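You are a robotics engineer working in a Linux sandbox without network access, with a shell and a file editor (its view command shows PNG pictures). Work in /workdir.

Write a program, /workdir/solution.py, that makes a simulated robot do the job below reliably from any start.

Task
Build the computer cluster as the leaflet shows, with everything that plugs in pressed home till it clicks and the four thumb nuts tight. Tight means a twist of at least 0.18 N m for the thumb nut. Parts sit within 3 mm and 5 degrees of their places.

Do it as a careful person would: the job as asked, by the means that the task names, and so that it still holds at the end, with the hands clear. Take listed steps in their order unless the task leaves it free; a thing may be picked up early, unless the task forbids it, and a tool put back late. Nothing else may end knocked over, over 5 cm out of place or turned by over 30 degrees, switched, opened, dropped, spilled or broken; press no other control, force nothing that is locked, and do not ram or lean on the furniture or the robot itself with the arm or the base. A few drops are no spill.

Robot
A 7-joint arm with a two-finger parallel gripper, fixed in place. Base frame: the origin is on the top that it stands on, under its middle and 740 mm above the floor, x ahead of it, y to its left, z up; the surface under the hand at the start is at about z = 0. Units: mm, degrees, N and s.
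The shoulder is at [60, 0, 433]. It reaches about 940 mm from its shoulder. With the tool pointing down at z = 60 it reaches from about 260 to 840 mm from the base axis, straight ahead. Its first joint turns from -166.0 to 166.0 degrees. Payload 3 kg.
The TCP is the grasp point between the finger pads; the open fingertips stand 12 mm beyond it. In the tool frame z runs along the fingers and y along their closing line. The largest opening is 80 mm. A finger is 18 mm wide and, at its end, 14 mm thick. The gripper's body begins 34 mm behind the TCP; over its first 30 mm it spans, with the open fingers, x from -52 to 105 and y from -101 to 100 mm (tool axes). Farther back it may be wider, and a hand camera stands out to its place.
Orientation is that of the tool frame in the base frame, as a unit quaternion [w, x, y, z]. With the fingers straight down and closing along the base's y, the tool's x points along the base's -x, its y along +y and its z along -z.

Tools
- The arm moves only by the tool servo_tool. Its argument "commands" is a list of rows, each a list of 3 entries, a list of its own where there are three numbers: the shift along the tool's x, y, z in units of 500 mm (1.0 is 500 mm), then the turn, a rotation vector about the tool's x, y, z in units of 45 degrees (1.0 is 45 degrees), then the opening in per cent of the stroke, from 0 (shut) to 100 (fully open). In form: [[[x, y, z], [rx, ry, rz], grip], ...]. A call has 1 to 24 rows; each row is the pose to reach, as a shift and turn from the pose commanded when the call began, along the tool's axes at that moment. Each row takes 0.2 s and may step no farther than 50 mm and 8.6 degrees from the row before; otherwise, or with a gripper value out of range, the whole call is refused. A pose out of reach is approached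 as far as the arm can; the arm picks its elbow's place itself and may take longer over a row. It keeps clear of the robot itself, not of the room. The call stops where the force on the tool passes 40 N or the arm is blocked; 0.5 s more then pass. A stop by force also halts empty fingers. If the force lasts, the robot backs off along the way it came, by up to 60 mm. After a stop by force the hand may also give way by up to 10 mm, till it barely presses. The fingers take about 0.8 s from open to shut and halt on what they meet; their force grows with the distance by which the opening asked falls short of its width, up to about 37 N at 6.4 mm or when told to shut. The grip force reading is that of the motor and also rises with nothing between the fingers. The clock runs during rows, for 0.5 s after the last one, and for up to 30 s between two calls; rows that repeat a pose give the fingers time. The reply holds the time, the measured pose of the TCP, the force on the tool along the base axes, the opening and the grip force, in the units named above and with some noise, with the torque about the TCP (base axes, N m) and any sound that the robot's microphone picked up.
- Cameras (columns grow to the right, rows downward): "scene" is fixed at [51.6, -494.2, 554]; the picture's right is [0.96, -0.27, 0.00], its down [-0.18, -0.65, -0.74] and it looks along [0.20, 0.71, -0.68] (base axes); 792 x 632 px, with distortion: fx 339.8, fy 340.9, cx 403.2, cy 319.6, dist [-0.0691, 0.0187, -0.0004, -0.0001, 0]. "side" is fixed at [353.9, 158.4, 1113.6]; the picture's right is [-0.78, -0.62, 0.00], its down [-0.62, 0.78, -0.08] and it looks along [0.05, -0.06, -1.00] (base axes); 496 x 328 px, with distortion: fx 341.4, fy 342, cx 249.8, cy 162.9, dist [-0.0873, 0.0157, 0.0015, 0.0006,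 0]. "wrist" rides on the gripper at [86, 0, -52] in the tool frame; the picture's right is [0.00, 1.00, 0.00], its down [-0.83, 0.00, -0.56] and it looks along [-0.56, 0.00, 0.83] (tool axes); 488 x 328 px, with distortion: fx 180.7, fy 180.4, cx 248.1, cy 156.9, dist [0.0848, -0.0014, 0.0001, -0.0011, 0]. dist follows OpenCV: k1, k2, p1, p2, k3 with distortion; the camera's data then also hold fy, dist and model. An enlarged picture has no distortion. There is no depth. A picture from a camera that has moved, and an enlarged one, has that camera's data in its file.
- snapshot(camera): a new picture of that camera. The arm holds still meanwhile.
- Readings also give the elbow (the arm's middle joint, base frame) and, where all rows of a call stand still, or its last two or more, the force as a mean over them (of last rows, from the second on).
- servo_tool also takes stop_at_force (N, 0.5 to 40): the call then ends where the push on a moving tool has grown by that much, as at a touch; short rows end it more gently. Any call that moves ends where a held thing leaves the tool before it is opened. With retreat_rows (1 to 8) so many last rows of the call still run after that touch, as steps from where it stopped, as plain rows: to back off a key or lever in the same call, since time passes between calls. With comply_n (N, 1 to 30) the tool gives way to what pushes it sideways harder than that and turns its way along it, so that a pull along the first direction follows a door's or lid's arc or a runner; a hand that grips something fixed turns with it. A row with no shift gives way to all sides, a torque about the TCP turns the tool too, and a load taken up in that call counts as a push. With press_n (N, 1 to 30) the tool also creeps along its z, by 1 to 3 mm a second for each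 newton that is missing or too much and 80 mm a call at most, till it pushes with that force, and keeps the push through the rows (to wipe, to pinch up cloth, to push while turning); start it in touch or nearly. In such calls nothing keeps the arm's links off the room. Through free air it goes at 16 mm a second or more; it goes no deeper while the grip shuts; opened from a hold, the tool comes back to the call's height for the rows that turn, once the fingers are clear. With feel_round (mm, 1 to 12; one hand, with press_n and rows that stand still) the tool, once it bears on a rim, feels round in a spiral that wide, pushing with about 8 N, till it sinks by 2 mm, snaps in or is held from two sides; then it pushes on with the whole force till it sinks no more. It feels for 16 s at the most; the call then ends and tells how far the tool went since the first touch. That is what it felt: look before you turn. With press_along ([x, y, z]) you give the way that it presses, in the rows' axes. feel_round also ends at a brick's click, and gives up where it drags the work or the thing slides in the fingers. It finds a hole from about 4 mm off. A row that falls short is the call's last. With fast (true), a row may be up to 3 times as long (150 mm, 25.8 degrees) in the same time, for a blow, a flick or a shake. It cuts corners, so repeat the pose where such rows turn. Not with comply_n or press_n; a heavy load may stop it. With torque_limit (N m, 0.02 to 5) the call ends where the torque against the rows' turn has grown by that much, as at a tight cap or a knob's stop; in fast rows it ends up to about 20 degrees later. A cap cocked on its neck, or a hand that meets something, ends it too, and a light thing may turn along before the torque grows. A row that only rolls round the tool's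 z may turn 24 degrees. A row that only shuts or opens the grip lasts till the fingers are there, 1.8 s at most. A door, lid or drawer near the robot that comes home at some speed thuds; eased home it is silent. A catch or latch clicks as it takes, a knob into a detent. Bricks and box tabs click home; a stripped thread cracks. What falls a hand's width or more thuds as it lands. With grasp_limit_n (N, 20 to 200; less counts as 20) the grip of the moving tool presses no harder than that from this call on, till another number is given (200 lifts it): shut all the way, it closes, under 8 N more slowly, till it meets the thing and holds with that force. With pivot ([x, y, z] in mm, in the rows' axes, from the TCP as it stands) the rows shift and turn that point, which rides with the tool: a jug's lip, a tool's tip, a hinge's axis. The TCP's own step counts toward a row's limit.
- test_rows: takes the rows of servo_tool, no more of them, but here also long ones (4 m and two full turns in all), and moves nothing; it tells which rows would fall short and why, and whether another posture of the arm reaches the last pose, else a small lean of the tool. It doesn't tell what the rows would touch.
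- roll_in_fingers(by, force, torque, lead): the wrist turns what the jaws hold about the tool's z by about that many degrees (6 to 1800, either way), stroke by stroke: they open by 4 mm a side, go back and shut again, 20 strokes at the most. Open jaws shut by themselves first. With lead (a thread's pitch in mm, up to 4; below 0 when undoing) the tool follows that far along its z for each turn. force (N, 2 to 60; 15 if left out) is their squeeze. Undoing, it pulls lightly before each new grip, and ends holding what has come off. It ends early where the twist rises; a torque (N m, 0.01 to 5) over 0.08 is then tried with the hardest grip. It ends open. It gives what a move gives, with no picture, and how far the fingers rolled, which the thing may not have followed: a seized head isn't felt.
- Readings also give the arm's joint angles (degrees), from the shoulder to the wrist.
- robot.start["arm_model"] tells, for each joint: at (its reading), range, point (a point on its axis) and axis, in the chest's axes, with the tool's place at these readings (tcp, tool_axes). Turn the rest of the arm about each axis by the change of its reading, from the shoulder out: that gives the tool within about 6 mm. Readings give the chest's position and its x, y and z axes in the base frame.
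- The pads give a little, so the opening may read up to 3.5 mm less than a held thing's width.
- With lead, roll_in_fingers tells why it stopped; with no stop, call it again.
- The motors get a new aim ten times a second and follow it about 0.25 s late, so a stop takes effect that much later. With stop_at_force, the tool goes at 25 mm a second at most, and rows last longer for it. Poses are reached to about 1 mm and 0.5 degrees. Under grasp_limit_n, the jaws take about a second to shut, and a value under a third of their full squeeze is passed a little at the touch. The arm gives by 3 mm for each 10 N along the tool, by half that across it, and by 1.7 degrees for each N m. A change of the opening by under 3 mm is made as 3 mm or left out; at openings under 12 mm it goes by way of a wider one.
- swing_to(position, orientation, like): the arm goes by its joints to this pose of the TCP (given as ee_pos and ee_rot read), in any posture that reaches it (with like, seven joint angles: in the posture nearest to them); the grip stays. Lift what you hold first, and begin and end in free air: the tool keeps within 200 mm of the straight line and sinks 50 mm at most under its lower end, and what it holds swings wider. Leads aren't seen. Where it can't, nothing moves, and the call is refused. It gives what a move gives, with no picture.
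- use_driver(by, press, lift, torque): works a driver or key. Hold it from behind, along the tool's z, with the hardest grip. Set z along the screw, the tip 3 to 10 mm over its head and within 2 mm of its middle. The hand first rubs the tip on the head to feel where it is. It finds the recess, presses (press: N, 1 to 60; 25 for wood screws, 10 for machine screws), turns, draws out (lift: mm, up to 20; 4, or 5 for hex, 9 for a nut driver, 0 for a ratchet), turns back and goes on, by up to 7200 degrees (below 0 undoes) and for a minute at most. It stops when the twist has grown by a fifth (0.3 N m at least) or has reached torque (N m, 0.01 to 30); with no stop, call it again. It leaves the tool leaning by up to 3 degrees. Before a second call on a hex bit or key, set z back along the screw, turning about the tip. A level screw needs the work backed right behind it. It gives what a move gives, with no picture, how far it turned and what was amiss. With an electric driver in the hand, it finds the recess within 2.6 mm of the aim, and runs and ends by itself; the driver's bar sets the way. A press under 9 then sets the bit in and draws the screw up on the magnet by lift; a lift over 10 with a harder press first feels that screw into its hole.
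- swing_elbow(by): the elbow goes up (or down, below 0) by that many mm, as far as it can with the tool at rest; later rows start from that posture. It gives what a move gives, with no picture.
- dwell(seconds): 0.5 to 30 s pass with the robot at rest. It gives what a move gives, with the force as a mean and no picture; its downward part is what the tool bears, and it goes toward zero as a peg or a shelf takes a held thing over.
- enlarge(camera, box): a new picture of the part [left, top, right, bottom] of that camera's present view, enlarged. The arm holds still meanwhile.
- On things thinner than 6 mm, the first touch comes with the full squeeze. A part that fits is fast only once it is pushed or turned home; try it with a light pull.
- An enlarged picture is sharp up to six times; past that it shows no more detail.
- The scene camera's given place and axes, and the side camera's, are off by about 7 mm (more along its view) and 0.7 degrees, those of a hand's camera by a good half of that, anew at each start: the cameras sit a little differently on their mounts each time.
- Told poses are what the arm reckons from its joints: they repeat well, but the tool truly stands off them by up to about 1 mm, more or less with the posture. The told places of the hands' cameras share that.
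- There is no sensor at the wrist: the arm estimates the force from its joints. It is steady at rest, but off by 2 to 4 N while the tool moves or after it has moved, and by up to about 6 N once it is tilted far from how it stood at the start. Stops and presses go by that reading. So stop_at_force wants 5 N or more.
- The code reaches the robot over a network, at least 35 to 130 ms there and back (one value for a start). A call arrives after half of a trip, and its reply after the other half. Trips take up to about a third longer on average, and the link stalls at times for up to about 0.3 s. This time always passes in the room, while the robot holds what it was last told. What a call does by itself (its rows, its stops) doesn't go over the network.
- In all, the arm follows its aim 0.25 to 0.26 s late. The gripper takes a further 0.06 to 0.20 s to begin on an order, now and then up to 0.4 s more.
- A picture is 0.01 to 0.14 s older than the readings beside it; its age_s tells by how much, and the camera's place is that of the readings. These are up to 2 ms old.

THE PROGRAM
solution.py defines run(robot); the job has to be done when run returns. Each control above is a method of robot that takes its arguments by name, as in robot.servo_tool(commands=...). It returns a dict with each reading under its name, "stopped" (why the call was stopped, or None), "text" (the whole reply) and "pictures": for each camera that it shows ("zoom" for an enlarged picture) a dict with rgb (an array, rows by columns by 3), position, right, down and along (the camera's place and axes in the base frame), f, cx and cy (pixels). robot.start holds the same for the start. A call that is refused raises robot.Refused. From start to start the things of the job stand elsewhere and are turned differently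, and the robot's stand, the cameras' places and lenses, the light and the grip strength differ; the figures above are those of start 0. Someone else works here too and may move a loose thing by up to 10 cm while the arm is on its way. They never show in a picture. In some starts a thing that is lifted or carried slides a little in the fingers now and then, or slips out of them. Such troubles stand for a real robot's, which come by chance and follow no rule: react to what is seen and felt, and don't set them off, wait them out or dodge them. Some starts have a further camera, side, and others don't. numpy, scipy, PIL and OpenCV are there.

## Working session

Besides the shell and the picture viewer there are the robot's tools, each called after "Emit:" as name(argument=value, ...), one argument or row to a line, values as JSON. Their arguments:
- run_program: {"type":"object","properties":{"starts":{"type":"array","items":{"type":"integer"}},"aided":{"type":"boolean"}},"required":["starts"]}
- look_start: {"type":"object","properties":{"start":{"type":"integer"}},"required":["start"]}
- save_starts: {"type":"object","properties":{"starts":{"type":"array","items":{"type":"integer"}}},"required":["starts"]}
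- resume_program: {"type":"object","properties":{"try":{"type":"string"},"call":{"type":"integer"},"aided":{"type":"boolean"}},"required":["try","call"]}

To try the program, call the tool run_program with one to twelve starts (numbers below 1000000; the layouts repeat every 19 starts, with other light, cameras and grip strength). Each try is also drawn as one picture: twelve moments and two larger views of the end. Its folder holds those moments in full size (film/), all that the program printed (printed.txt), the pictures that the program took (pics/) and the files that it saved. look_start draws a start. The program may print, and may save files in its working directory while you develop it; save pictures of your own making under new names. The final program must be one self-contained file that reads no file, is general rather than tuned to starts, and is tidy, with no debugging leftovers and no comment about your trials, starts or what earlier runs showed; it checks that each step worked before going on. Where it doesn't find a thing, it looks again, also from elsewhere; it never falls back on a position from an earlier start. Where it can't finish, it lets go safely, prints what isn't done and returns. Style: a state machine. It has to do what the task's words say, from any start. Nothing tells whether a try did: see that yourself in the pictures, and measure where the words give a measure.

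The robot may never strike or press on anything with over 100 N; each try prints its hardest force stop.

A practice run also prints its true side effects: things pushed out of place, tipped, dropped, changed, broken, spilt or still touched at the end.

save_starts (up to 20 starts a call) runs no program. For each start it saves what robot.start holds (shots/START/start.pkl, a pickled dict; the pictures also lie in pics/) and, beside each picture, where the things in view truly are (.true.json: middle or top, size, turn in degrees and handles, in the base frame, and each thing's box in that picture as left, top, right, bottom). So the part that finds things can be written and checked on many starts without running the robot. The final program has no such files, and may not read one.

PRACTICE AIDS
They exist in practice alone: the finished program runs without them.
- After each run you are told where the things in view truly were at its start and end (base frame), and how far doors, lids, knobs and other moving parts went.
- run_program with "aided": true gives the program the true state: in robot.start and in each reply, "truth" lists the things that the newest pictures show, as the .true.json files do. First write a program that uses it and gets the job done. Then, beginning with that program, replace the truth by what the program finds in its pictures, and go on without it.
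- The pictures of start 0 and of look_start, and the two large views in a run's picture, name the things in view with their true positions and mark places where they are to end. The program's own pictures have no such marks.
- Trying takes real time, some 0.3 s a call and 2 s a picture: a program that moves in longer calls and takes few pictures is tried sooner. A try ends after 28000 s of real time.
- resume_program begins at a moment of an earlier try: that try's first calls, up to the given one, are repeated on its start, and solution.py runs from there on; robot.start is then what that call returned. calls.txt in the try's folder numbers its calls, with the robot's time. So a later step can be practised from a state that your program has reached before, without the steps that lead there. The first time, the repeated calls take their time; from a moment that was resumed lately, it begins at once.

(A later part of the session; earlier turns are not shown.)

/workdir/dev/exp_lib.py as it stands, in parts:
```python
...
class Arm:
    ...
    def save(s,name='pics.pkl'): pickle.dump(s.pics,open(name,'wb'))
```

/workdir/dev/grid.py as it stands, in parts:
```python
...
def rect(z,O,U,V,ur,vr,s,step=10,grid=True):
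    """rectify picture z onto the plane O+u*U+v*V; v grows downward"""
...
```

```bash
cd /workdir; ls -ld --time-style=full-iso runs/*/printed.txt | tail -2; cat runs/*start9/printed.txt | cut -c1-330 | grep -v -e chest -e '^torque' -e '^grip' -e '^force'
```

```text
-rw-r--r-- 1 agent agent  8753 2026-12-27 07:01:20.558034174 +0000 runs/006_start8/printed.txt
-rw-r--r-- 1 agent agent 35213 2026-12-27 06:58:51.604651435 +0000 runs/006_start9/printed.txt
move 2 0.78s t 1.0 None [-0.1  0.2 -0.2] [0.   0.34 0.  ] [32.1, -17.2, -37.5, 166.3, -21.8, 29.0, 15.1] []
TEST [235, -70, 110] 0.5s {'stopped': None, 'text': "would fall short: row 1 (row 1: the arm would meet the robot's body; short by 18.0 mm and 0.0 degrees; no clear posture reaches the last pose from here; it does with the tool turned by [0.0, 15.0, 0.0] degrees about the base axes)", 'would fall short': "row 1 (row 1: the arm w
TEST [235, -70, 110] 0.6s {'stopped': None, 'text': "would fall short: row 1 (row 1: the arm would meet the robot's body; short by 20.0 mm and 8.0 degrees; no clear posture reaches the last pose from here; it does with the tool turned by [0.0, 15.0, 0.0] degrees about the base axes)", 'would fall short': "row 1 (row 1: the arm w
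TEST [235, -70, 110] 0.8s {'stopped': None, 'text': 'would fall short: row 1 (row 1: joint 4, 7 at its end (1 is at the shoulder); short by 59.0 mm and 46.0 degrees; another posture of the arm reaches the last pose)', 'would fall short': 'row 1 (row 1: joint 4, 7 at its end (1 is at the shoulder); short by 59.0 mm and 46.0 degre
TEST [235, 140, 110] 0.4s {'stopped': None, 'text': 'every row is in reach', 'every row is in reach': '', 'truth': [{'name': 'carrier board', 'centre': [224.0, 361.0, 6.0], 'size': [222.0, 122.0, 12.0], 'yaw': -100.0, 'tilt': 0, 'foot_top_z': [0.0, 12.0]}, {'name': 'spacer tube', 'centre': [302.0, -303.0, 30.0], 'size': [15.0, 1
TEST [235, 140, 110] 0.5s {'stopped': None, 'text': 'every row is in reach', 'every row is in reach': '', 'truth': [{'name': 'carrier board', 'centre': [224.0, 361.0, 6.0], 'size': [222.0, 122.0, 12.0], 'yaw': -100.0, 'tilt': 0, 'foot_top_z': [0.0, 12.0]}, {'name': 'spacer tube', 'centre': [302.0, -303.0, 30.0], 'size': [15.0, 1
TEST [235, 140, 110] 0.8s {'stopped': None, 'text': "would fall short: row 1 (row 1: the arm would meet the robot's body; short by 4.0 mm and 2.0 degrees; another posture of the arm reaches the last pose)", 'would fall short': "row 1 (row 1: the arm would meet the robot's body; short by 4.0 mm and 2.0 degrees; another posture of
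TEST [340, -70, 110] 0.2s {'stopped': None, 'text': 'every row is in reach', 'every row is in reach': '', 'truth': [{'name': 'carrier board', 'centre': [224.0, 361.0, 6.0], 'size': [222.0, 122.0, 12.0], 'yaw': -100.0, 'tilt': 0, 'foot_top_z': [0.0, 12.0]}, {'name': 'spacer tube', 'centre': [302.0, -303.0, 30.0], 'size': [15.0, 1
TEST [340, -70, 110] 0.2s {'stopped': None, 'text': 'every row is in reach', 'every row is in reach': '', 'truth': [{'name': 'carrier board', 'centre': [224.0, 361.0, 6.0], 'size': [222.0, 122.0, 12.0], 'yaw': -100.0, 'tilt': 0, 'foot_top_z': [0.0, 12.0]}, {'name': 'spacer tube', 'centre': [302.0, -303.0, 30.0], 'size': [15.0, 1
TEST [340, -70, 110] 0.2s {'stopped': None, 'text': 'every row is in reach', 'every row is in reach': '', 'truth': [{'name': 'carrier board', 'centre': [224.0, 361.0, 6.0], 'size': [222.0, 122.0, 12.0], 'yaw': -100.0, 'tilt': 0, 'foot_top_z': [0.0, 12.0]}, {'name': 'spacer tube', 'centre': [302.0, -303.0, 30.0], 'size': [15.0, 1
TEST [260, 35, 70] 0.5s {'stopped': None, 'text': "would fall short: row 1 (row 1: the arm would meet the robot's body; short by 14.0 mm and 0.0 degrees; no clear posture reaches the last pose from here; it does with the tool turned by [-11.0, 11.0, 0.0] degrees about the base axes)", 'would fall short': "row 1 (row 1: the arm w
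TEST [260, 35, 70] 0.7s {'stopped': None, 'text': 'every row is in reach', 'every row is in reach': '', 'truth': [{'name': 'carrier board', 'centre': [224.0, 361.0, 6.0], 'size': [222.0, 122.0, 12.0], 'yaw': -100.0, 'tilt': 0, 'foot_top_z': [0.0, 12.0]}, {'name': 'spacer tube', 'centre': [302.0, -303.0, 30.0], 'size': [15.0, 15.
TEST [260, 35, 70] 0.7s {'stopped': None, 'text': "would fall short: row 1 (row 1: the arm would meet the robot's body; short by 19.0 mm and 15.0 degrees; another posture of the arm reaches the last pose)", 'would fall short': "row 1 (row 1: the arm would meet the robot's body; short by 19.0 mm and 15.0 degrees; another posture 
want [235, -70, 140] 90 [ -22.31286137   13.12692074   -9.64124702  162.14229168 -156.20768498
   -5.35496434   34.59112826]
refused it found no way there; nothing moved
want [235, -70, 140] 170 [ -22.30013275   13.12984671   -9.64959409  162.13676367 -156.19491456
   -5.35868183  -45.41679441]
2.8s time: 5.5
ee_pos: [235.3, -70.0, 140.1]
ee_rot: [0.001, 0.996, -0.086, 0.0]
joint angles: [-21.4, 13.2, -10.2, 162.1, -156.3, -5.4, -45.1]
elbow: [195.0, -69.1, 722.4]
move 1 1.34s t 6.2 None [-0.1  0.1  0.1] [0.13 0.22 0.  ] [-33.9, 18.4, -0.9, 161.7, -149.9, 0.1, -54.9] []
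move 2 0.70s t 7.3 None [-0.7  0.1  0.2] [-0.37 -0.31 -0.34] [12.4, 6.5, -42.8, 163.4, -158.9, -12.6, -40.7] []
move 1 0.63s t 8.1 None [ 0.5 -0.4 -0.6] [0.37 0.31 0.23] [13.3, 11.2, -39.5, 156.9, -154.3, -16.0, -40.5] []
snap 1.44s
want [235, 140, 140] 170 [  49.38419908   14.66971713  -27.63791966  162.24071385 -124.57359191
   -8.2142022   -22.62845488]
1.4s time: 9.9
ee_pos: [234.9, 140.0, 139.1]
ee_rot: [0.001, 0.996, -0.087, 0.002]
joint angles: [48.6, 15.0, -25.5, 161.1, -129.4, -8.1, -16.4]
elbow: [187.8, 92.0, 718.9]
move 1 0.71s t 10.8 None [-0.4  0.   0.5] [-0.11  0.01 -0.  ] [26.0, 19.2, -3.9, 159.6, -131.3, -1.5, -16.3] []
move 2 0.92s t 12.0 None [ 0.4 -0.6  0.3] [-0.32  0.26 -0.11] [78.6, 11.7, -51.6, 159.3, -144.2, -16.1, 3.0] []
move 1 0.63s t 12.7 None [0.5 0.3 0. ] [ 0.34 -0.03  0.11] [71.3, 16.2, -48.8, 153.4, -141.7, -19.8, -3.0] []
snap 1.50s
want [235, 140, 140] 100 [  49.37170982   14.66376546  -27.62643124  162.24967495 -124.56620623
   -8.20704881   47.36180617]
1.1s time: 14.7
ee_pos: [235.4, 140.1, 139.9]
ee_rot: [-0.001, 0.767, -0.642, 0.0]
joint angles: [49.7, 13.9, -29.6, 164.5, -116.2, -7.6, 37.1]
elbow: [185.0, 85.0, 723.1]
move 1 0.77s t 15.6 None [ 0.1 -0.4  0.3] [ 0.01 -0.16 -0.16] [24.2, 19.0, -3.1, 160.3, -128.3, -1.1, 49.6] []
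move 2 1.06s t 17.2 None [-0.5  0.8  0. ] [ 0.06  0.25 -0.  ] [88.2, 14.0, -63.4, 161.1, -133.8, -17.7, 60.7] []
move 1 0.49s t 17.9 None [-0.1 -0.2 -0.2] [ 0.18 -0.15  0.16] [80.5, 19.1, -59.8, 155.4, -131.2, -22.0, 55.3] []
snap 1.91s
want [260, 35, 140] 90 [  12.06684072   13.54635637  -16.5059762   162.12988688 -141.694208
   -6.17207817   47.85343638]
1.5s time: 20.7
ee_pos: [260.3, 34.7, 140.1]
ee_rot: [0.001, 0.708, -0.706, 0.001]
joint angles: [13.1, 13.2, -18.8, 163.1, -136.9, -6.0, 41.7]
elbow: [210.1, 8.0, 723.1]
move 1 0.50s t 21.4 None [-0.3 -0.1 19.7] [0. 0. 0.] [8.0, 14.2, -14.0, 162.9, -137.0, -4.6, 41.4] []
move 2 0.71s t 22.7 None [0.3 0.6 0. ] [-0.    0.32 -0.24] [67.9, 5.7, -64.7, 160.7, -162.2, -17.6, 76.4] []
move 1 0.65s t 23.4 None [-0.5 -0.3 -0.5] [ 0.32 -0.49  0.24] [57.3, 12.0, -57.3, 154.6, -152.1, -21.4, 64.2] []
snap 1.86s
want [260, 35, 140] 170 [  12.08123715   13.55055402  -16.51854002  162.12258863 -141.68882223
   -6.17775869  -32.14924901]
1.6s time: 26.6
ee_pos: [260.1, 35.3, 140.0]
ee_rot: [-0.001, 0.996, -0.088, -0.001]
joint angles: [11.7, 13.5, -16.6, 162.4, -140.1, -6.2, -34.2]
elbow: [212.1, 6.9, 722.1]
move 1 0.49s t 27.4 None [ 0.1 -0.2 -0.2] [-0.   -0.   -0.11] [-4.9, 19.0, -0.8, 160.7, -141.5, -0.6, -34.0] []
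move 2 0.66s t 28.6 None [-0.1 -0.1  0.8] [-0.34  0.03 -0.11] [48.1, 8.8, -49.5, 161.9, -149.9, -14.3, -20.0] []
move 1 1.39s t 29.3 None [ 0.3 -0.1 -0.5] [0.35 0.08 0.23] [44.2, 14.0, -46.0, 155.1, -145.9, -18.4, -23.7] []
snap 1.11s
move 10 1.67s t 31.4 None [ -81.5 -106.1  -10.9] [-0.66  0.16 32.  ] [43.4, 28.2, -19.5, 121.0, -162.8, -32.7, 69.6] []
move 16 1.14s t 32.8 None [ 12.9 -82.8 -10.4] [-0.64  1.16 95.43] [46.1, 28.6, -18.7, 119.9, -163.8, -32.7, 100.6] []
```

```bash
cd /workdir
cd dev; cat > sheet.py <<'E'
import pickle,sys,cv2,numpy as np
def sheet(ims,cols=4,out='/tmp/a.png',labels=None,s=1):
    ims=[cv2.resize(i,None,fx=s,fy=s,interpolation=cv2.INTER_AREA if s<1 else cv2.INTER_CUBIC) if s!=1 else i for i in ims]
    h=max(i.shape[0] for i in ims); w=max(i.shape[1] for i in ims); rows=(len(ims)+cols-1)//cols
    W=np.zeros((h*rows,w*cols,3),np.uint8)
    for k,i in enumerate(ims):
        y,x=k//cols*h,k%cols*w; W[y:y+i.shape[0],x:x+i.shape[1]]=i
        if labels is not None: cv2.putText(W,str(labels[k]),(x+3,y+14),0,.5,(0,0,255),1)
    cv2.imwrite(out,W)
if __name__=='__main__':
    Z=pickle.load(open(sys.argv[1],'rb')); idx=[i for i,z in enumerate(Z) if z['tag'] in sys.argv[2:]]
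    sheet([Z[i]['rgb'][...,::-1] for i in idx],labels=idx)
E
python3 sheet.py ../runs/006_start8/pics.pkl drive red purple nut power fuse
```

```text
(no output)
```

View /tmp/a.png

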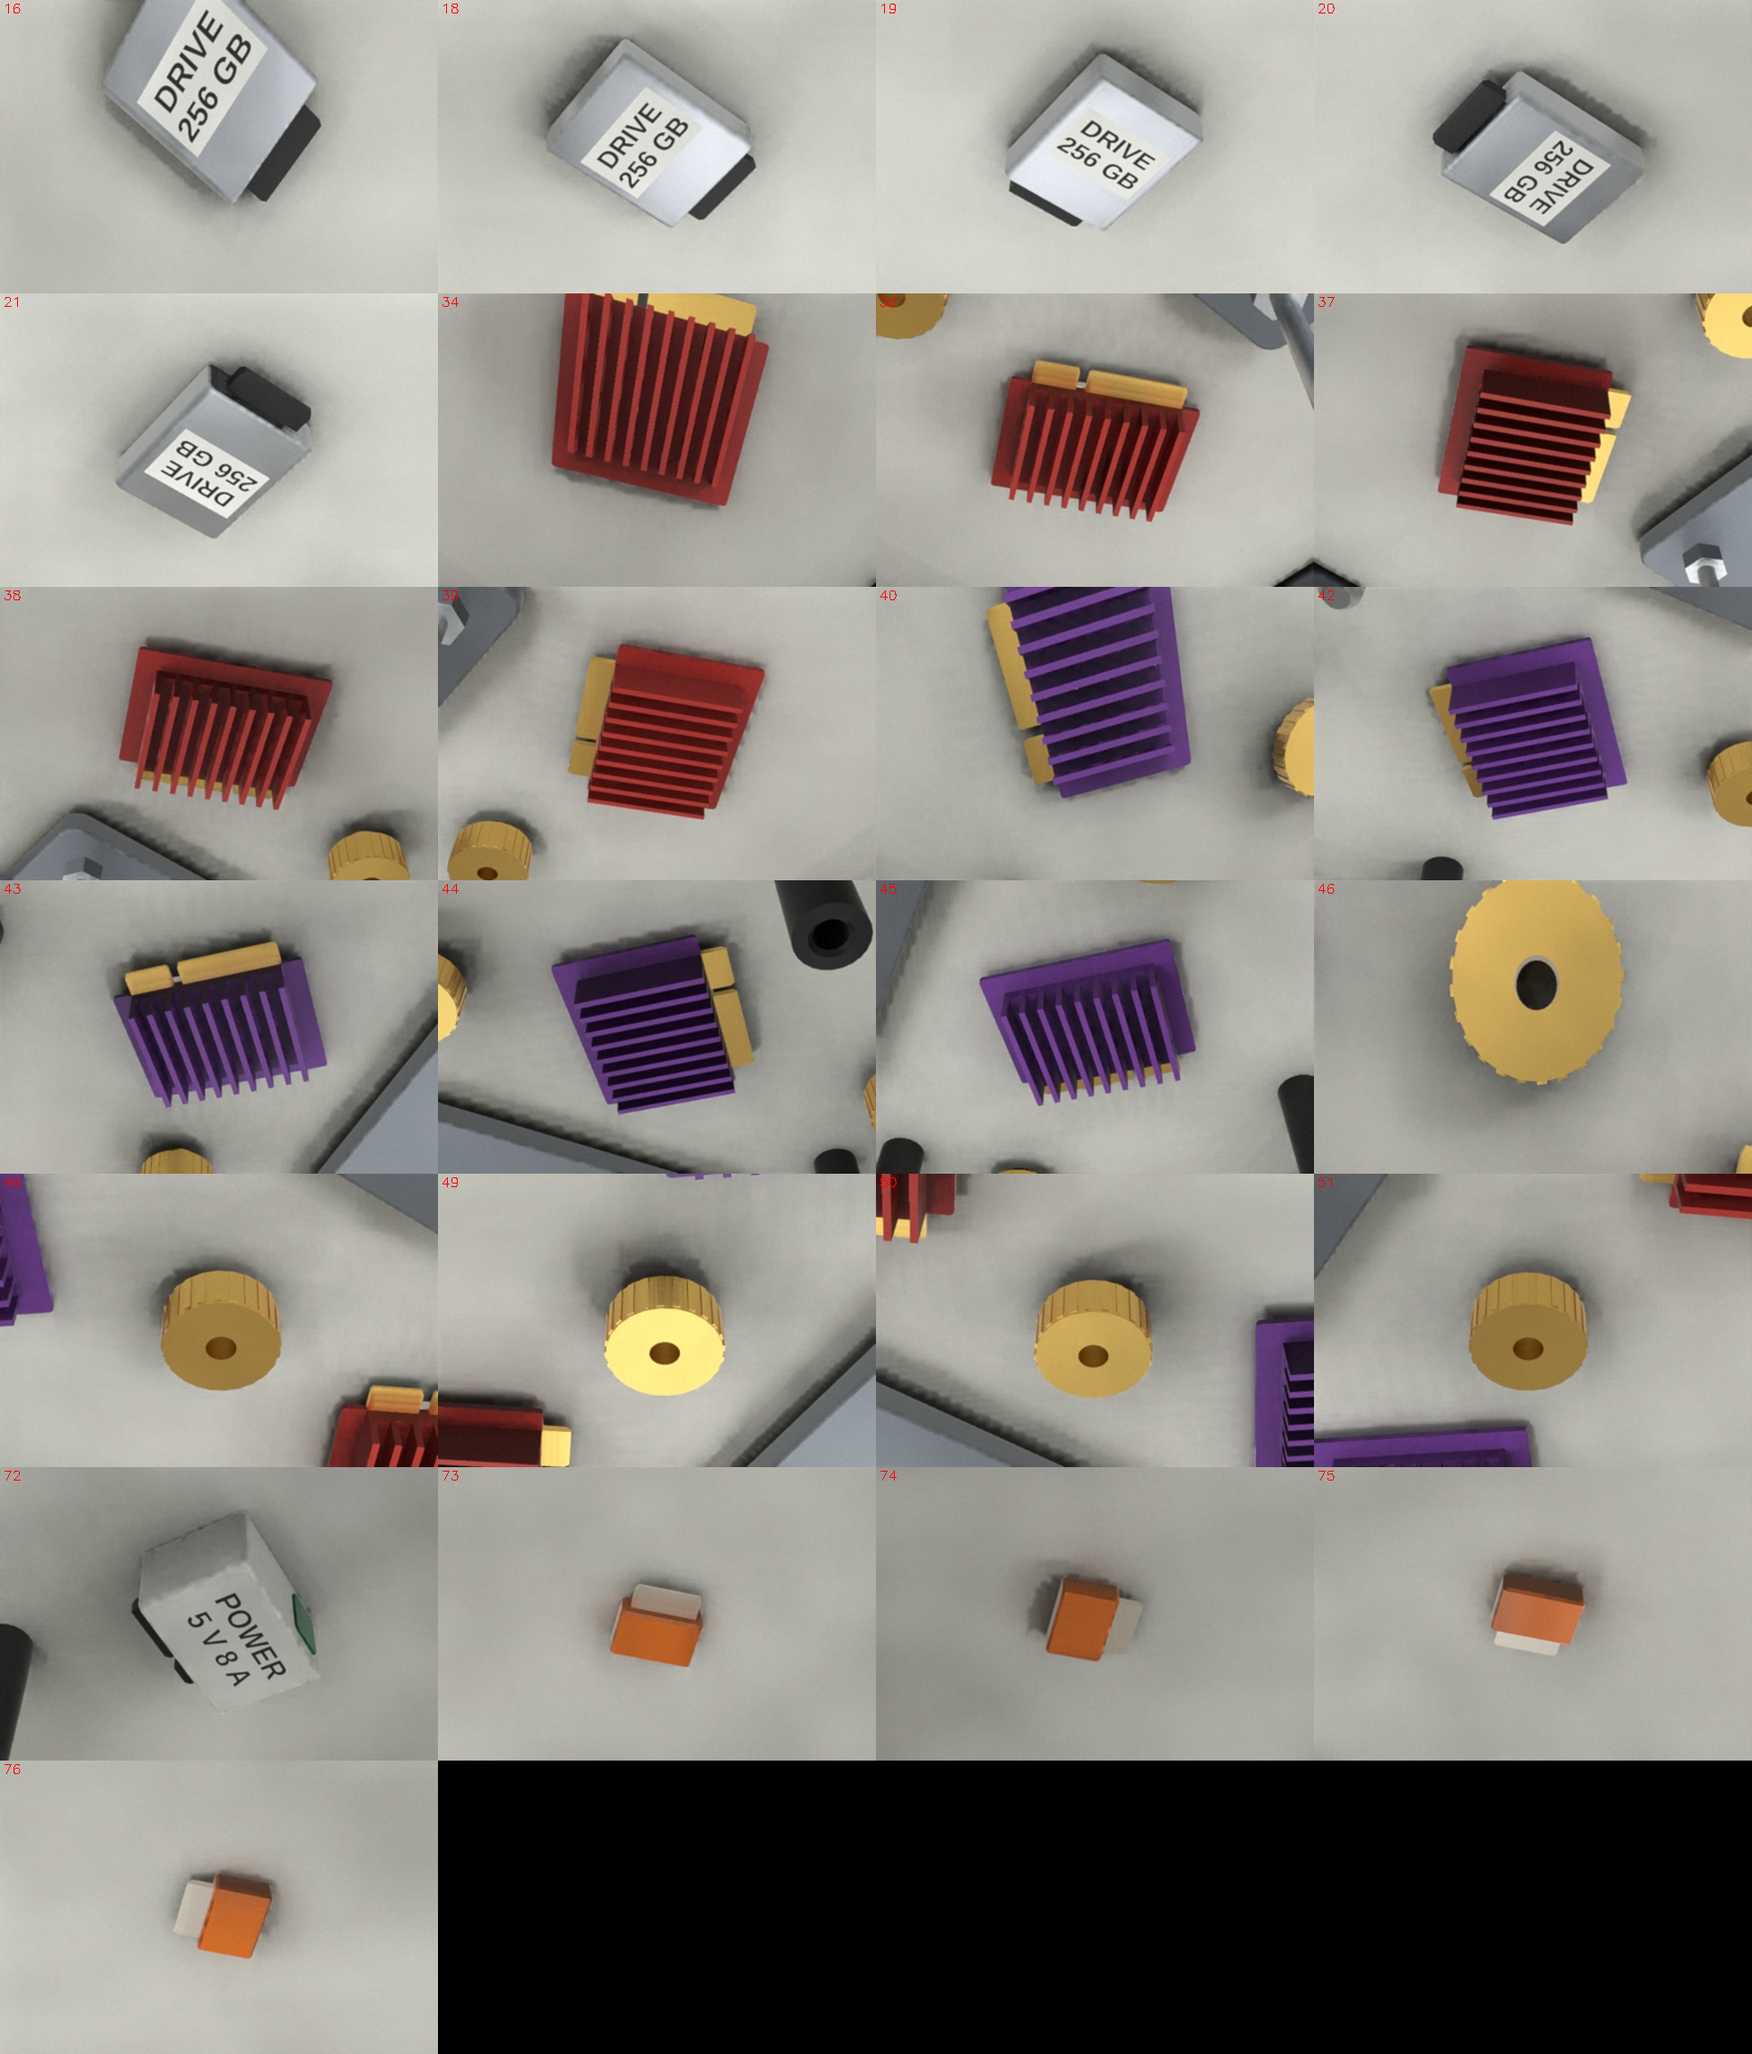

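```bash
cd /workdir/dev; python3 -c "
from sheet import *
Z=pickle.load(open('../runs/006_start8/pics.pkl','rb'))
print([(i,z['tag']) for i,z in enumerate(Z) if z['tag'] in ('board','board_h','base','base_h','tray1','tray1_h','tray2','tray2_h','fan','fan_h','snap')])
idx=[1,4,6,7,26,27,28,29,56,57,58,60,67,68,69,81]
sheet([Z[i]['rgb'][...,::-1] for i in idx],labels=idx)
"
```

```text
[(0, 'board'), (1, 'snap'), (2, 'board_h'), (3, 'board_h'), (4, 'board'), (5, 'snap'), (6, 'board_h'), (7, 'board_h'), (8, 'board'), (9, 'snap'), (10, 'board_h'), (11, 'board_h'), (12, 'board'), (13, 'snap'), (14, 'board'), (15, 'snap'), (17, 'snap'), (22, 'base'), (23, 'snap'), (24, 'base_h'), (25, 'base_h'), (26, 'base'), (27, 'base_h'), (28, 'base_h'), (29, 'base'), (30, 'base_h'), (31, 'base_h'), (32, 'base'), (33, 'base'), (35, 'snap'), (41, 'snap'), (47, 'snap'), (52, 'tray1'), (53, 'snap'), (54, 'tray1_h'), (55, 'tray1_h'), (56, 'tray1'), (57, 'tray1_h'), (58, 'tray1_h'), (59, 'tray1'), (60, 'tray1'), (61, 'tray2'), (62, 'snap'), (63, 'tray2_h'), (64, 'tray2_h'), (65, 'tray2'), (66, 'tray2_h'), (67, 'tray2_h'), (68, 'tray2'), (69, 'tray2_h'), (70, 'tray2_h'), (71, 'tray2'), (77, 'fan'), (78, 'snap'), (79, 'fan_h'), (80, 'fan_h'), (81, 'fan'), (82, 'fan_h'), (83, 'fan_h'), (84, 'fan'), (85, 'fan_h'), (86, 'fan_h')]
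```

View /tmp/a.png

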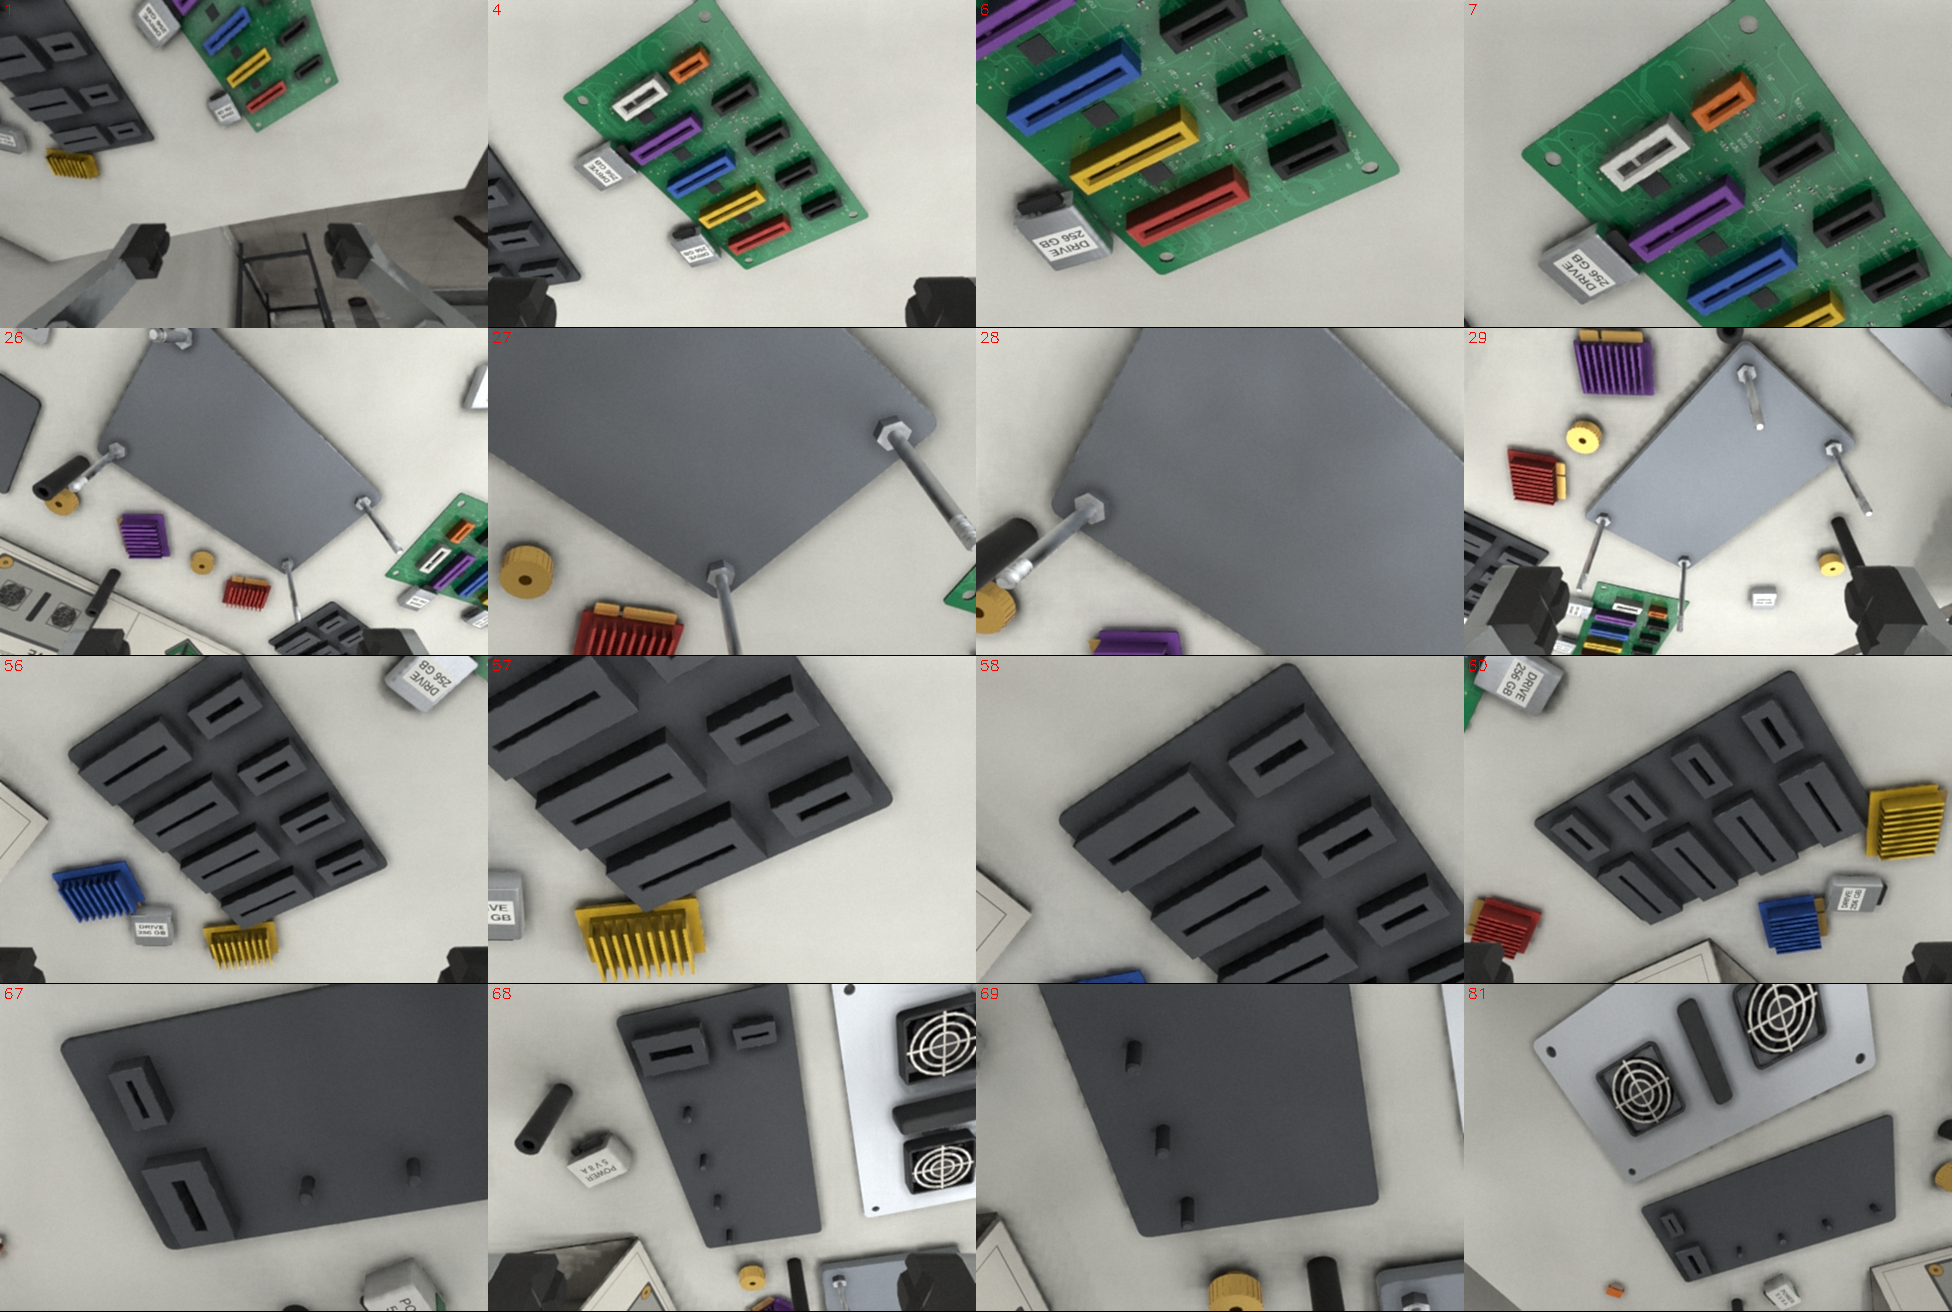

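```bash
cd /workdir/dev; cat > calib0.py <<'E'
import pickle,numpy as np,cv2
from grid import rect
from scipy.optimize import least_squares
from scipy.spatial.transform import Rotation as Rot
Z=pickle.load(open('../runs/006_start8/pics.pkl','rb'))
def corrected(z,x):
    A=np.array([z['right'],z['down'],z['along']]); u,_,v=np.linalg.svd(A); A=u@v
    o=dict(z); o['position']=z['position']+A.T@x[:3]; B=Rot.from_rotvec(x[3:]).as_matrix().T@A
    o['right'],o['down'],o['along']=B; return o
def ground(z,px,h):
    A=np.array([z['right'],z['down'],z['along']]); d=np.c_[(px-[z['cx'],z['cy']])/z['f'],np.ones(len(px))]@A
    return z['position']+d*((h-z['position'][2])/d[:,2])[:,None]
def proj(z,P):
    A=np.array([z['right'],z['down'],z['along']]); c=(P-z['position'])@A.T; return c[...,:2]/c[...,2:]*z['f']+[z['cx'],z['cy']]
if __name__=='__main__':
  idx=[2,3,4,6,7,8,10,11,12,14]; x=np.zeros(7); x[6]=2
  for it in range(3):
    R=[]; s=3
    for i in idx:
        im=rect(corrected(Z[i],x[:6]),[521,258,x[6]],[1,0,0],[0,1,0],(-140,140),(-140,140),s,grid=False)
        f=im.astype('f'); g=((f[...,1]>f[...,2]*1.15)&(f[...,1]>f[...,0]*1.05)).astype('u1'); g=cv2.erode(cv2.morphologyEx(g,cv2.MORPH_CLOSE,np.ones((7,7))),np.ones((5,5)))
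        G=f.mean(2); G=cv2.GaussianBlur(G,(0,0),1.5)-cv2.GaussianBlur(G,(0,0),4); R.append((G,g))
    M=[]; w=20; m=40 if it==0 else 6
    for a in range(len(idx)):
        for b in range(a+1,len(idx)):
            for v in range(70,770,24):
                for u in range(70,770,24):
                    if R[a][1][v-w:v+w,u-w:u+w].mean()<.98 or R[b][1][v-w:v+w,u-w:u+w].mean()<(.5 if it==0 else .98): continue
                    c=cv2.matchTemplate(R[b][0][v-w-m:v+w+m,u-w-m:u+w+m],R[a][0][v-w:v+w,u-w:u+w],cv2.TM_CCOEFF_NORMED); _,mx,_,(j,k)=cv2.minMaxLoc(c)
                    if mx<.6 or not(0<j<2*m and 0<k<2*m): continue
                    dj=.5*(c[k,j-1]-c[k,j+1])/(c[k,j-1]-2*mx+c[k,j+1]); dk=.5*(c[k-1,j]-c[k+1,j])/(c[k-1,j]-2*mx+c[k+1,j])
                    Pa=np.array([521-140+u/s,258-140+v/s,x[6]]); Pb=Pa+[(j+dj-m)/s,(k+dk-m)/s,0]
                    M.append((a,b,proj(corrected(Z[idx[a]],x[:6]),Pa),proj(corrected(Z[idx[b]],x[:6]),Pb)))
    A=np.array([m[0] for m in M]);B=np.array([m[1] for m in M]);pa=np.array([m[2] for m in M]);pb=np.array([m[3] for m in M])
    def res(x):
        Pa=np.zeros((len(M),3));Pb=Pa.copy()
        for k,i in enumerate(idx):
            z=corrected(Z[i],x[:6]); Pa[A==k]=ground(z,pa[A==k],x[6]); Pb[B==k]=ground(z,pb[B==k],x[6])
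        return np.r_[(Pa-Pb)[:,:2].ravel(),(x[6]-2)*30]
    r=least_squares(res,x,loss='cauchy',f_scale=.3,x_scale=[1,1,1,.003,.003,.003,1]); x=r.x
    print(len(M),x[:3].round(2),np.degrees(x[3:6]).round(3),x[6],np.median(abs(r.fun)))
  e=r.fun[:-1].reshape(-1,2)
  for a in range(len(idx)): print(idx[a],[np.median(e[(A==a)&(B==b)],0).round(2).tolist() for b in range(len(idx)) if ((A==a)&(B==b)).sum()>3])
  np.save('x8.npy',x[:6])
E
time python3 calib0.py
```

```text
1445 [  1.09  31.2  -41.91] [-0.419 -0.043  0.025] 61.7377086260651 0.2899746119889528
1157 [  1.06  30.04 -40.18] [-0.417 -0.038  0.026] 59.63724293970961 0.2866785655821218
1157 [  1.08  30.18 -40.37] [-0.415 -0.043  0.024] 59.85991738630859 0.2875350955654312
2 [[0.06, 0.15], [0.75, 0.55], [-0.1, -0.05], [0.14, -0.05], [-0.46, 0.35], [0.21, 0.01], [0.26, 0.07], [0.04, -0.19], [-0.12, 0.12]]
3 [[0.69, 0.4], [-0.2, -0.24], [0.16, -0.04], [-0.32, 0.18], [0.36, -0.08], [0.37, 0.11], [0.04, -0.34], [-0.22, 0.13]]
4 [[-0.75, -0.41], [-0.33, -0.24], [-0.92, -0.12], [-0.52, -0.58], [-0.37, 0.16], [-0.47, -0.69], [-0.86, 0.06]]
6 [[0.19, 0.06], [-0.35, 0.41], [0.26, 0.01], [0.51, 0.17], [0.15, -0.16], [-0.05, 0.32]]
7 [[-0.48, 0.3], [0.25, -0.02], [-0.08, 0.37], [0.21, -0.33], [-0.34, 0.58]]
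8 [[0.67, -0.09], [0.46, 0.15], [0.49, -0.57], [0.24, 0.04]]
10 [[-0.05, 0.16], [-0.12, -0.26], [-0.31, 0.09]]
11 [[0.1, -0.98], [-0.39, 0.08]]
12 [[-0.41, 0.54]]
14 []
real	0m7.636s
user	0m7.913s
sys	0m0.610s
```

```bash
cd /workdir/dev; python3 -c "
import pickle,numpy as np
Z=pickle.load(open('../runs/006_start8/pics.pkl','rb'))
for i in range(0,16): z=Z[i]; print(i,z['position'],z['along'],z['right'],z['f'],z['cx'],z['cy'],z['rgb'].shape,z['age_s'],z['p'])
"; sed -i 's/x=np.zeros(7); x\[6\]=2/x=np.zeros(9); x[6]=2/; s/Pa\[A==k\]=ground(z,pa\[A==k\],x\[6\]); Pb\[B==k\]=ground(z,pb\[B==k\],x\[6\])/Pa[A==k]=ground(z,pa[A==k]+x[7:],2); Pb[B==k]=ground(z,pb[B==k]+x[7:],2)/; s/.003,1\])/.003,1,1,1])/; s/,x\[6\],np.median/,x[6:],np.median/' calib0.py; python3 calib0.py
```

```text
0 [520.6 257.6 251.8] [ 0.488   0.2732 -0.829 ] [-4.884e-01  8.726e-01  1.000e-04] 284.7 244.1 255.8 (327, 488, 3) 0.11 [596.4 300.  199.8]
1 [520.6 257.6 251.7] [ 0.4882  0.273  -0.8289] [-4.880e-01  8.728e-01  1.000e-04] 180.7 248.1 156.9 (328, 488, 3) 0.117 [596.4 300.  199.8]
2 [520.5 257.6 251.7] [ 0.4884  0.273  -0.8288] [-4.878e-01  8.729e-01  1.000e-04] 559.4 159.9 383.0 (327, 488, 3) 0.114 [596.4 300.  199.8]
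3 [520.5 257.6 251.7] [ 0.4885  0.273  -0.8287] [-0.4878  0.873  -0.    ] 441.8 336.7 397.0 (327, 488, 3) 0.111 [596.4 300.  199.8]
4 [343.5 159.6 251.8] [ 0.4899  0.2741 -0.8275] [-4.874e-01  8.732e-01  7.000e-04] 422.1 244.7 127.4 (327, 488, 3) 0.108 [419.3 201.5 200.1]
5 [343.2 159.4 251.8] [ 0.4886  0.2735 -0.8284] [-4.876e-01  8.730e-01  6.000e-04] 180.7 248.1 156.9 (328, 488, 3) 0.125 [419.3 201.5 200.1]
6 [343.3 159.4 251.8] [ 0.4885  0.2734 -0.8286] [-4.877e-01  8.730e-01  6.000e-04] 821.3 159.6 -5.2 (327, 488, 3) 0.129 [419.3 201.5 200.1]
7 [343.4 159.5 251.9] [ 0.4884  0.2734 -0.8286] [-4.877e-01  8.730e-01  6.000e-04] 676.3 329.1 200.2 (327, 488, 3) 0.113 [419.3 201.5 200.1]
8 [619.9  81.8 251. ] [-0.279   0.4868 -0.8278] [-0.872  -0.4896  0.0059] 422.3 245.8 125.1 (327, 488, 3) 0.099 [578.3 157.2 199.1]
9 [619.7  81.8 251.1] [-0.2778  0.4871 -0.828 ] [-0.8726 -0.4884  0.0053] 180.7 248.1 156.9 (328, 488, 3) 0.117 [578.3 157.2 199.1]
10 [619.6  81.8 251.2] [-0.2775  0.4872 -0.8281] [-0.8727 -0.4882  0.0052] 797.5 371.0 21.7 (327, 488, 3) 0.11 [578.3 157.2 199.1]
11 [619.6  81.8 251.2] [-0.2774  0.4872 -0.8281] [-0.8728 -0.4881  0.0052] 699.9 125.8 165.2 (327, 488, 3) 0.104 [578.3 157.2 199.1]
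12 [696.2 357.6 253.6] [-0.4889 -0.2736 -0.8282] [ 0.492  -0.8706 -0.0028] 424.8 243.7 128.2 (327, 488, 3) 0.124 [621.9 315.  202.3]
13 [696.2 357.5 253.5] [-0.4893 -0.273  -0.8282] [ 0.491  -0.8712 -0.003 ] 180.7 248.1 156.9 (328, 488, 3) 0.108 [621.9 315.  202.3]
14 [421.8 433.5 251.8] [ 0.2719 -0.4918 -0.8272] [ 0.8716  0.4901 -0.0048] 422.1 243.7 127.4 (327, 488, 3) 0.101 [464.5 358.5 199.9]
15 [421.7 433.4 251.8] [ 0.2724 -0.4914 -0.8272] [ 0.8708  0.4915 -0.0052] 180.7 248.1 156.9 (328, 488, 3) 0.102 [464.5 358.5 199.9]
1445 [ 0.55 -2.56  7.46] [-0.377 -0.064  0.037] [2.         0.96210292 0.77035581] 0.2159737999543836
954 [ 0.24 -2.21  7.34] [-0.315 -0.012  0.047] [2.         0.85115782 0.70500007] 0.17180812169391402
928 [ 0.19 -2.14  7.32] [-0.3   -0.     0.048] [2.         0.79835453 0.72770167] 0.1692343086017445
2 [[0.03, 0.02], [0.47, -0.09], [0.04, 0.03], [-0.24, 0.17], [-0.09, 0.03], [0.01, -0.03], [0.02, 0.06]]
3 [[0.4, -0.07], [-0.09, -0.05], [0.09, -0.09], [-0.16, -0.02], [0.09, -0.15], [0.14, -0.06], [-0.06, 0.12]]
4 [[-0.45, 0.13], [-0.16, 0.12], [-0.34, 0.05], [-0.45, -0.1], [-0.39, 0.27], [-0.46, 0.43]]
6 [[0.17, -0.05], [-0.26, 0.08], [-0.08, -0.07], [0.08, -0.02], [0.05, 0.1]]
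7 [[-0.2, -0.06], [-0.09, -0.13], [-0.21, 0.18], [-0.19, 0.44]]
8 [[0.19, 0.11], [0.04, 0.25], [0.22, -0.45], [-0.08, 0.47]]
10 [[-0.01, 0.14], [0.24, -0.57], [0.11, 0.03]]
11 [[-0.09, 0.13]]
12 [[-0.16, 0.93]]
14 []
```

```bash
cd /workdir/dev; sed -i 's/+x\[7:\],2)/+.5,2)/g' calib0.py; python3 calib0.py | head -3; cat > meas.py <<'E'
from calib0 import *
x8=np.load('x8.npy')
def cz(i):
    z=corrected(Z[i],x8); z['cx']-=.5; z['cy']-=.5; return z
def top(ids,c,yaw,h,ur,vr,s,step=5,gain=1):
    U=np.array([np.cos(np.radians(yaw)),np.sin(np.radians(yaw)),0]); V=np.array([U[1],-U[0],0])
    ims=[rect(cz(i),[c[0],c[1],h],U,V,ur,vr,s,grid=False).astype('f') for i in ids]
    m=sum((i.sum(2,keepdims=True)>0) for i in ims); im=np.clip(sum(ims)/np.maximum(m,1)*gain,0,255).astype('u1')
    o=im.copy()
    for a in range(-200,200,step):
        c=(0,0,255) if a%(step*2)==0 else (255,160,0)
        X=int(round((a-ur[0])*s)); cv2.line(o,(X,0),(X,im.shape[0]),c,1); Y=int(round((a-vr[0])*s)); cv2.line(o,(0,Y),(im.shape[1],Y),c,1)
    im=cv2.addWeighted(im,.8,o,.2,0)
    for a in range(-200,200,2*step):
        cv2.putText(im,str(a),(int((a-ur[0])*s)+1,11),0,.4,(0,0,0),1); cv2.putText(im,str(-a),(1,int((a-vr[0])*s)-1),0,.4,(0,0,0),1)
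    return im
E
python3 -c "
from meas import *
a=top([6,7,10,11],[521,258],-116,12,(-120,120),(-70,70),6.5)
cv2.imwrite('/tmp/a.png',a)
"
```

```text
1445 [ 0.77 -2.32  7.36] [-0.36  -0.056  0.024] [2. 0. 0.] 0.22627531607685114
1105 [ 0.77 -2.17  7.33] [-0.333 -0.06   0.019] [2. 0. 0.] 0.20390247004871753
1100 [ 0.77 -2.17  7.33] [-0.331 -0.061  0.019] [2. 0. 0.] 0.20350852055787527
```

View /tmp/a.png

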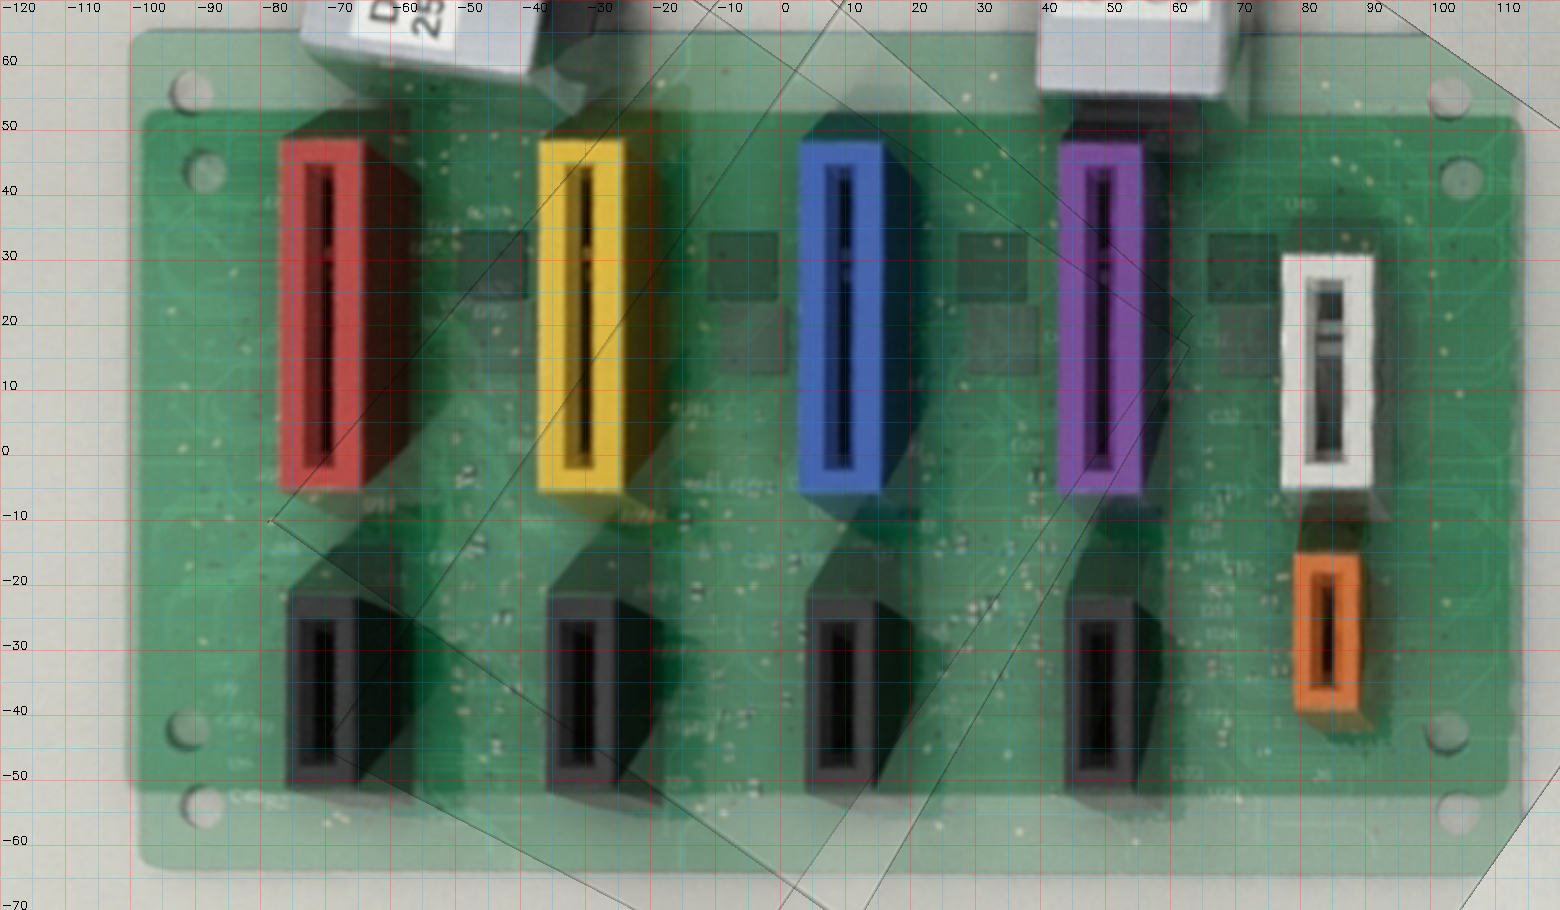

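```bash
cd /workdir/dev; python3 -c "
from meas import *
from sheet import sheet
a=top([57,58,59,60],[680,95],-136,12,(-115,115),(-75,75),4,gain=1.8)
b=top([66,67,69,70,71],[260,-310],-136,12,(-130,130),(-70,70),3.7,gain=1.8)
c=top([27,28,30,31,32,33],[378,-27],-136,6,(-130,130),(-80,80),3.6)
d=top([82,83,85,86],[147,-206],-131,3,(-120,120),(-70,70),3.9)
sheet([a,b,c,d],2)
"
```

```text
(no output)
```

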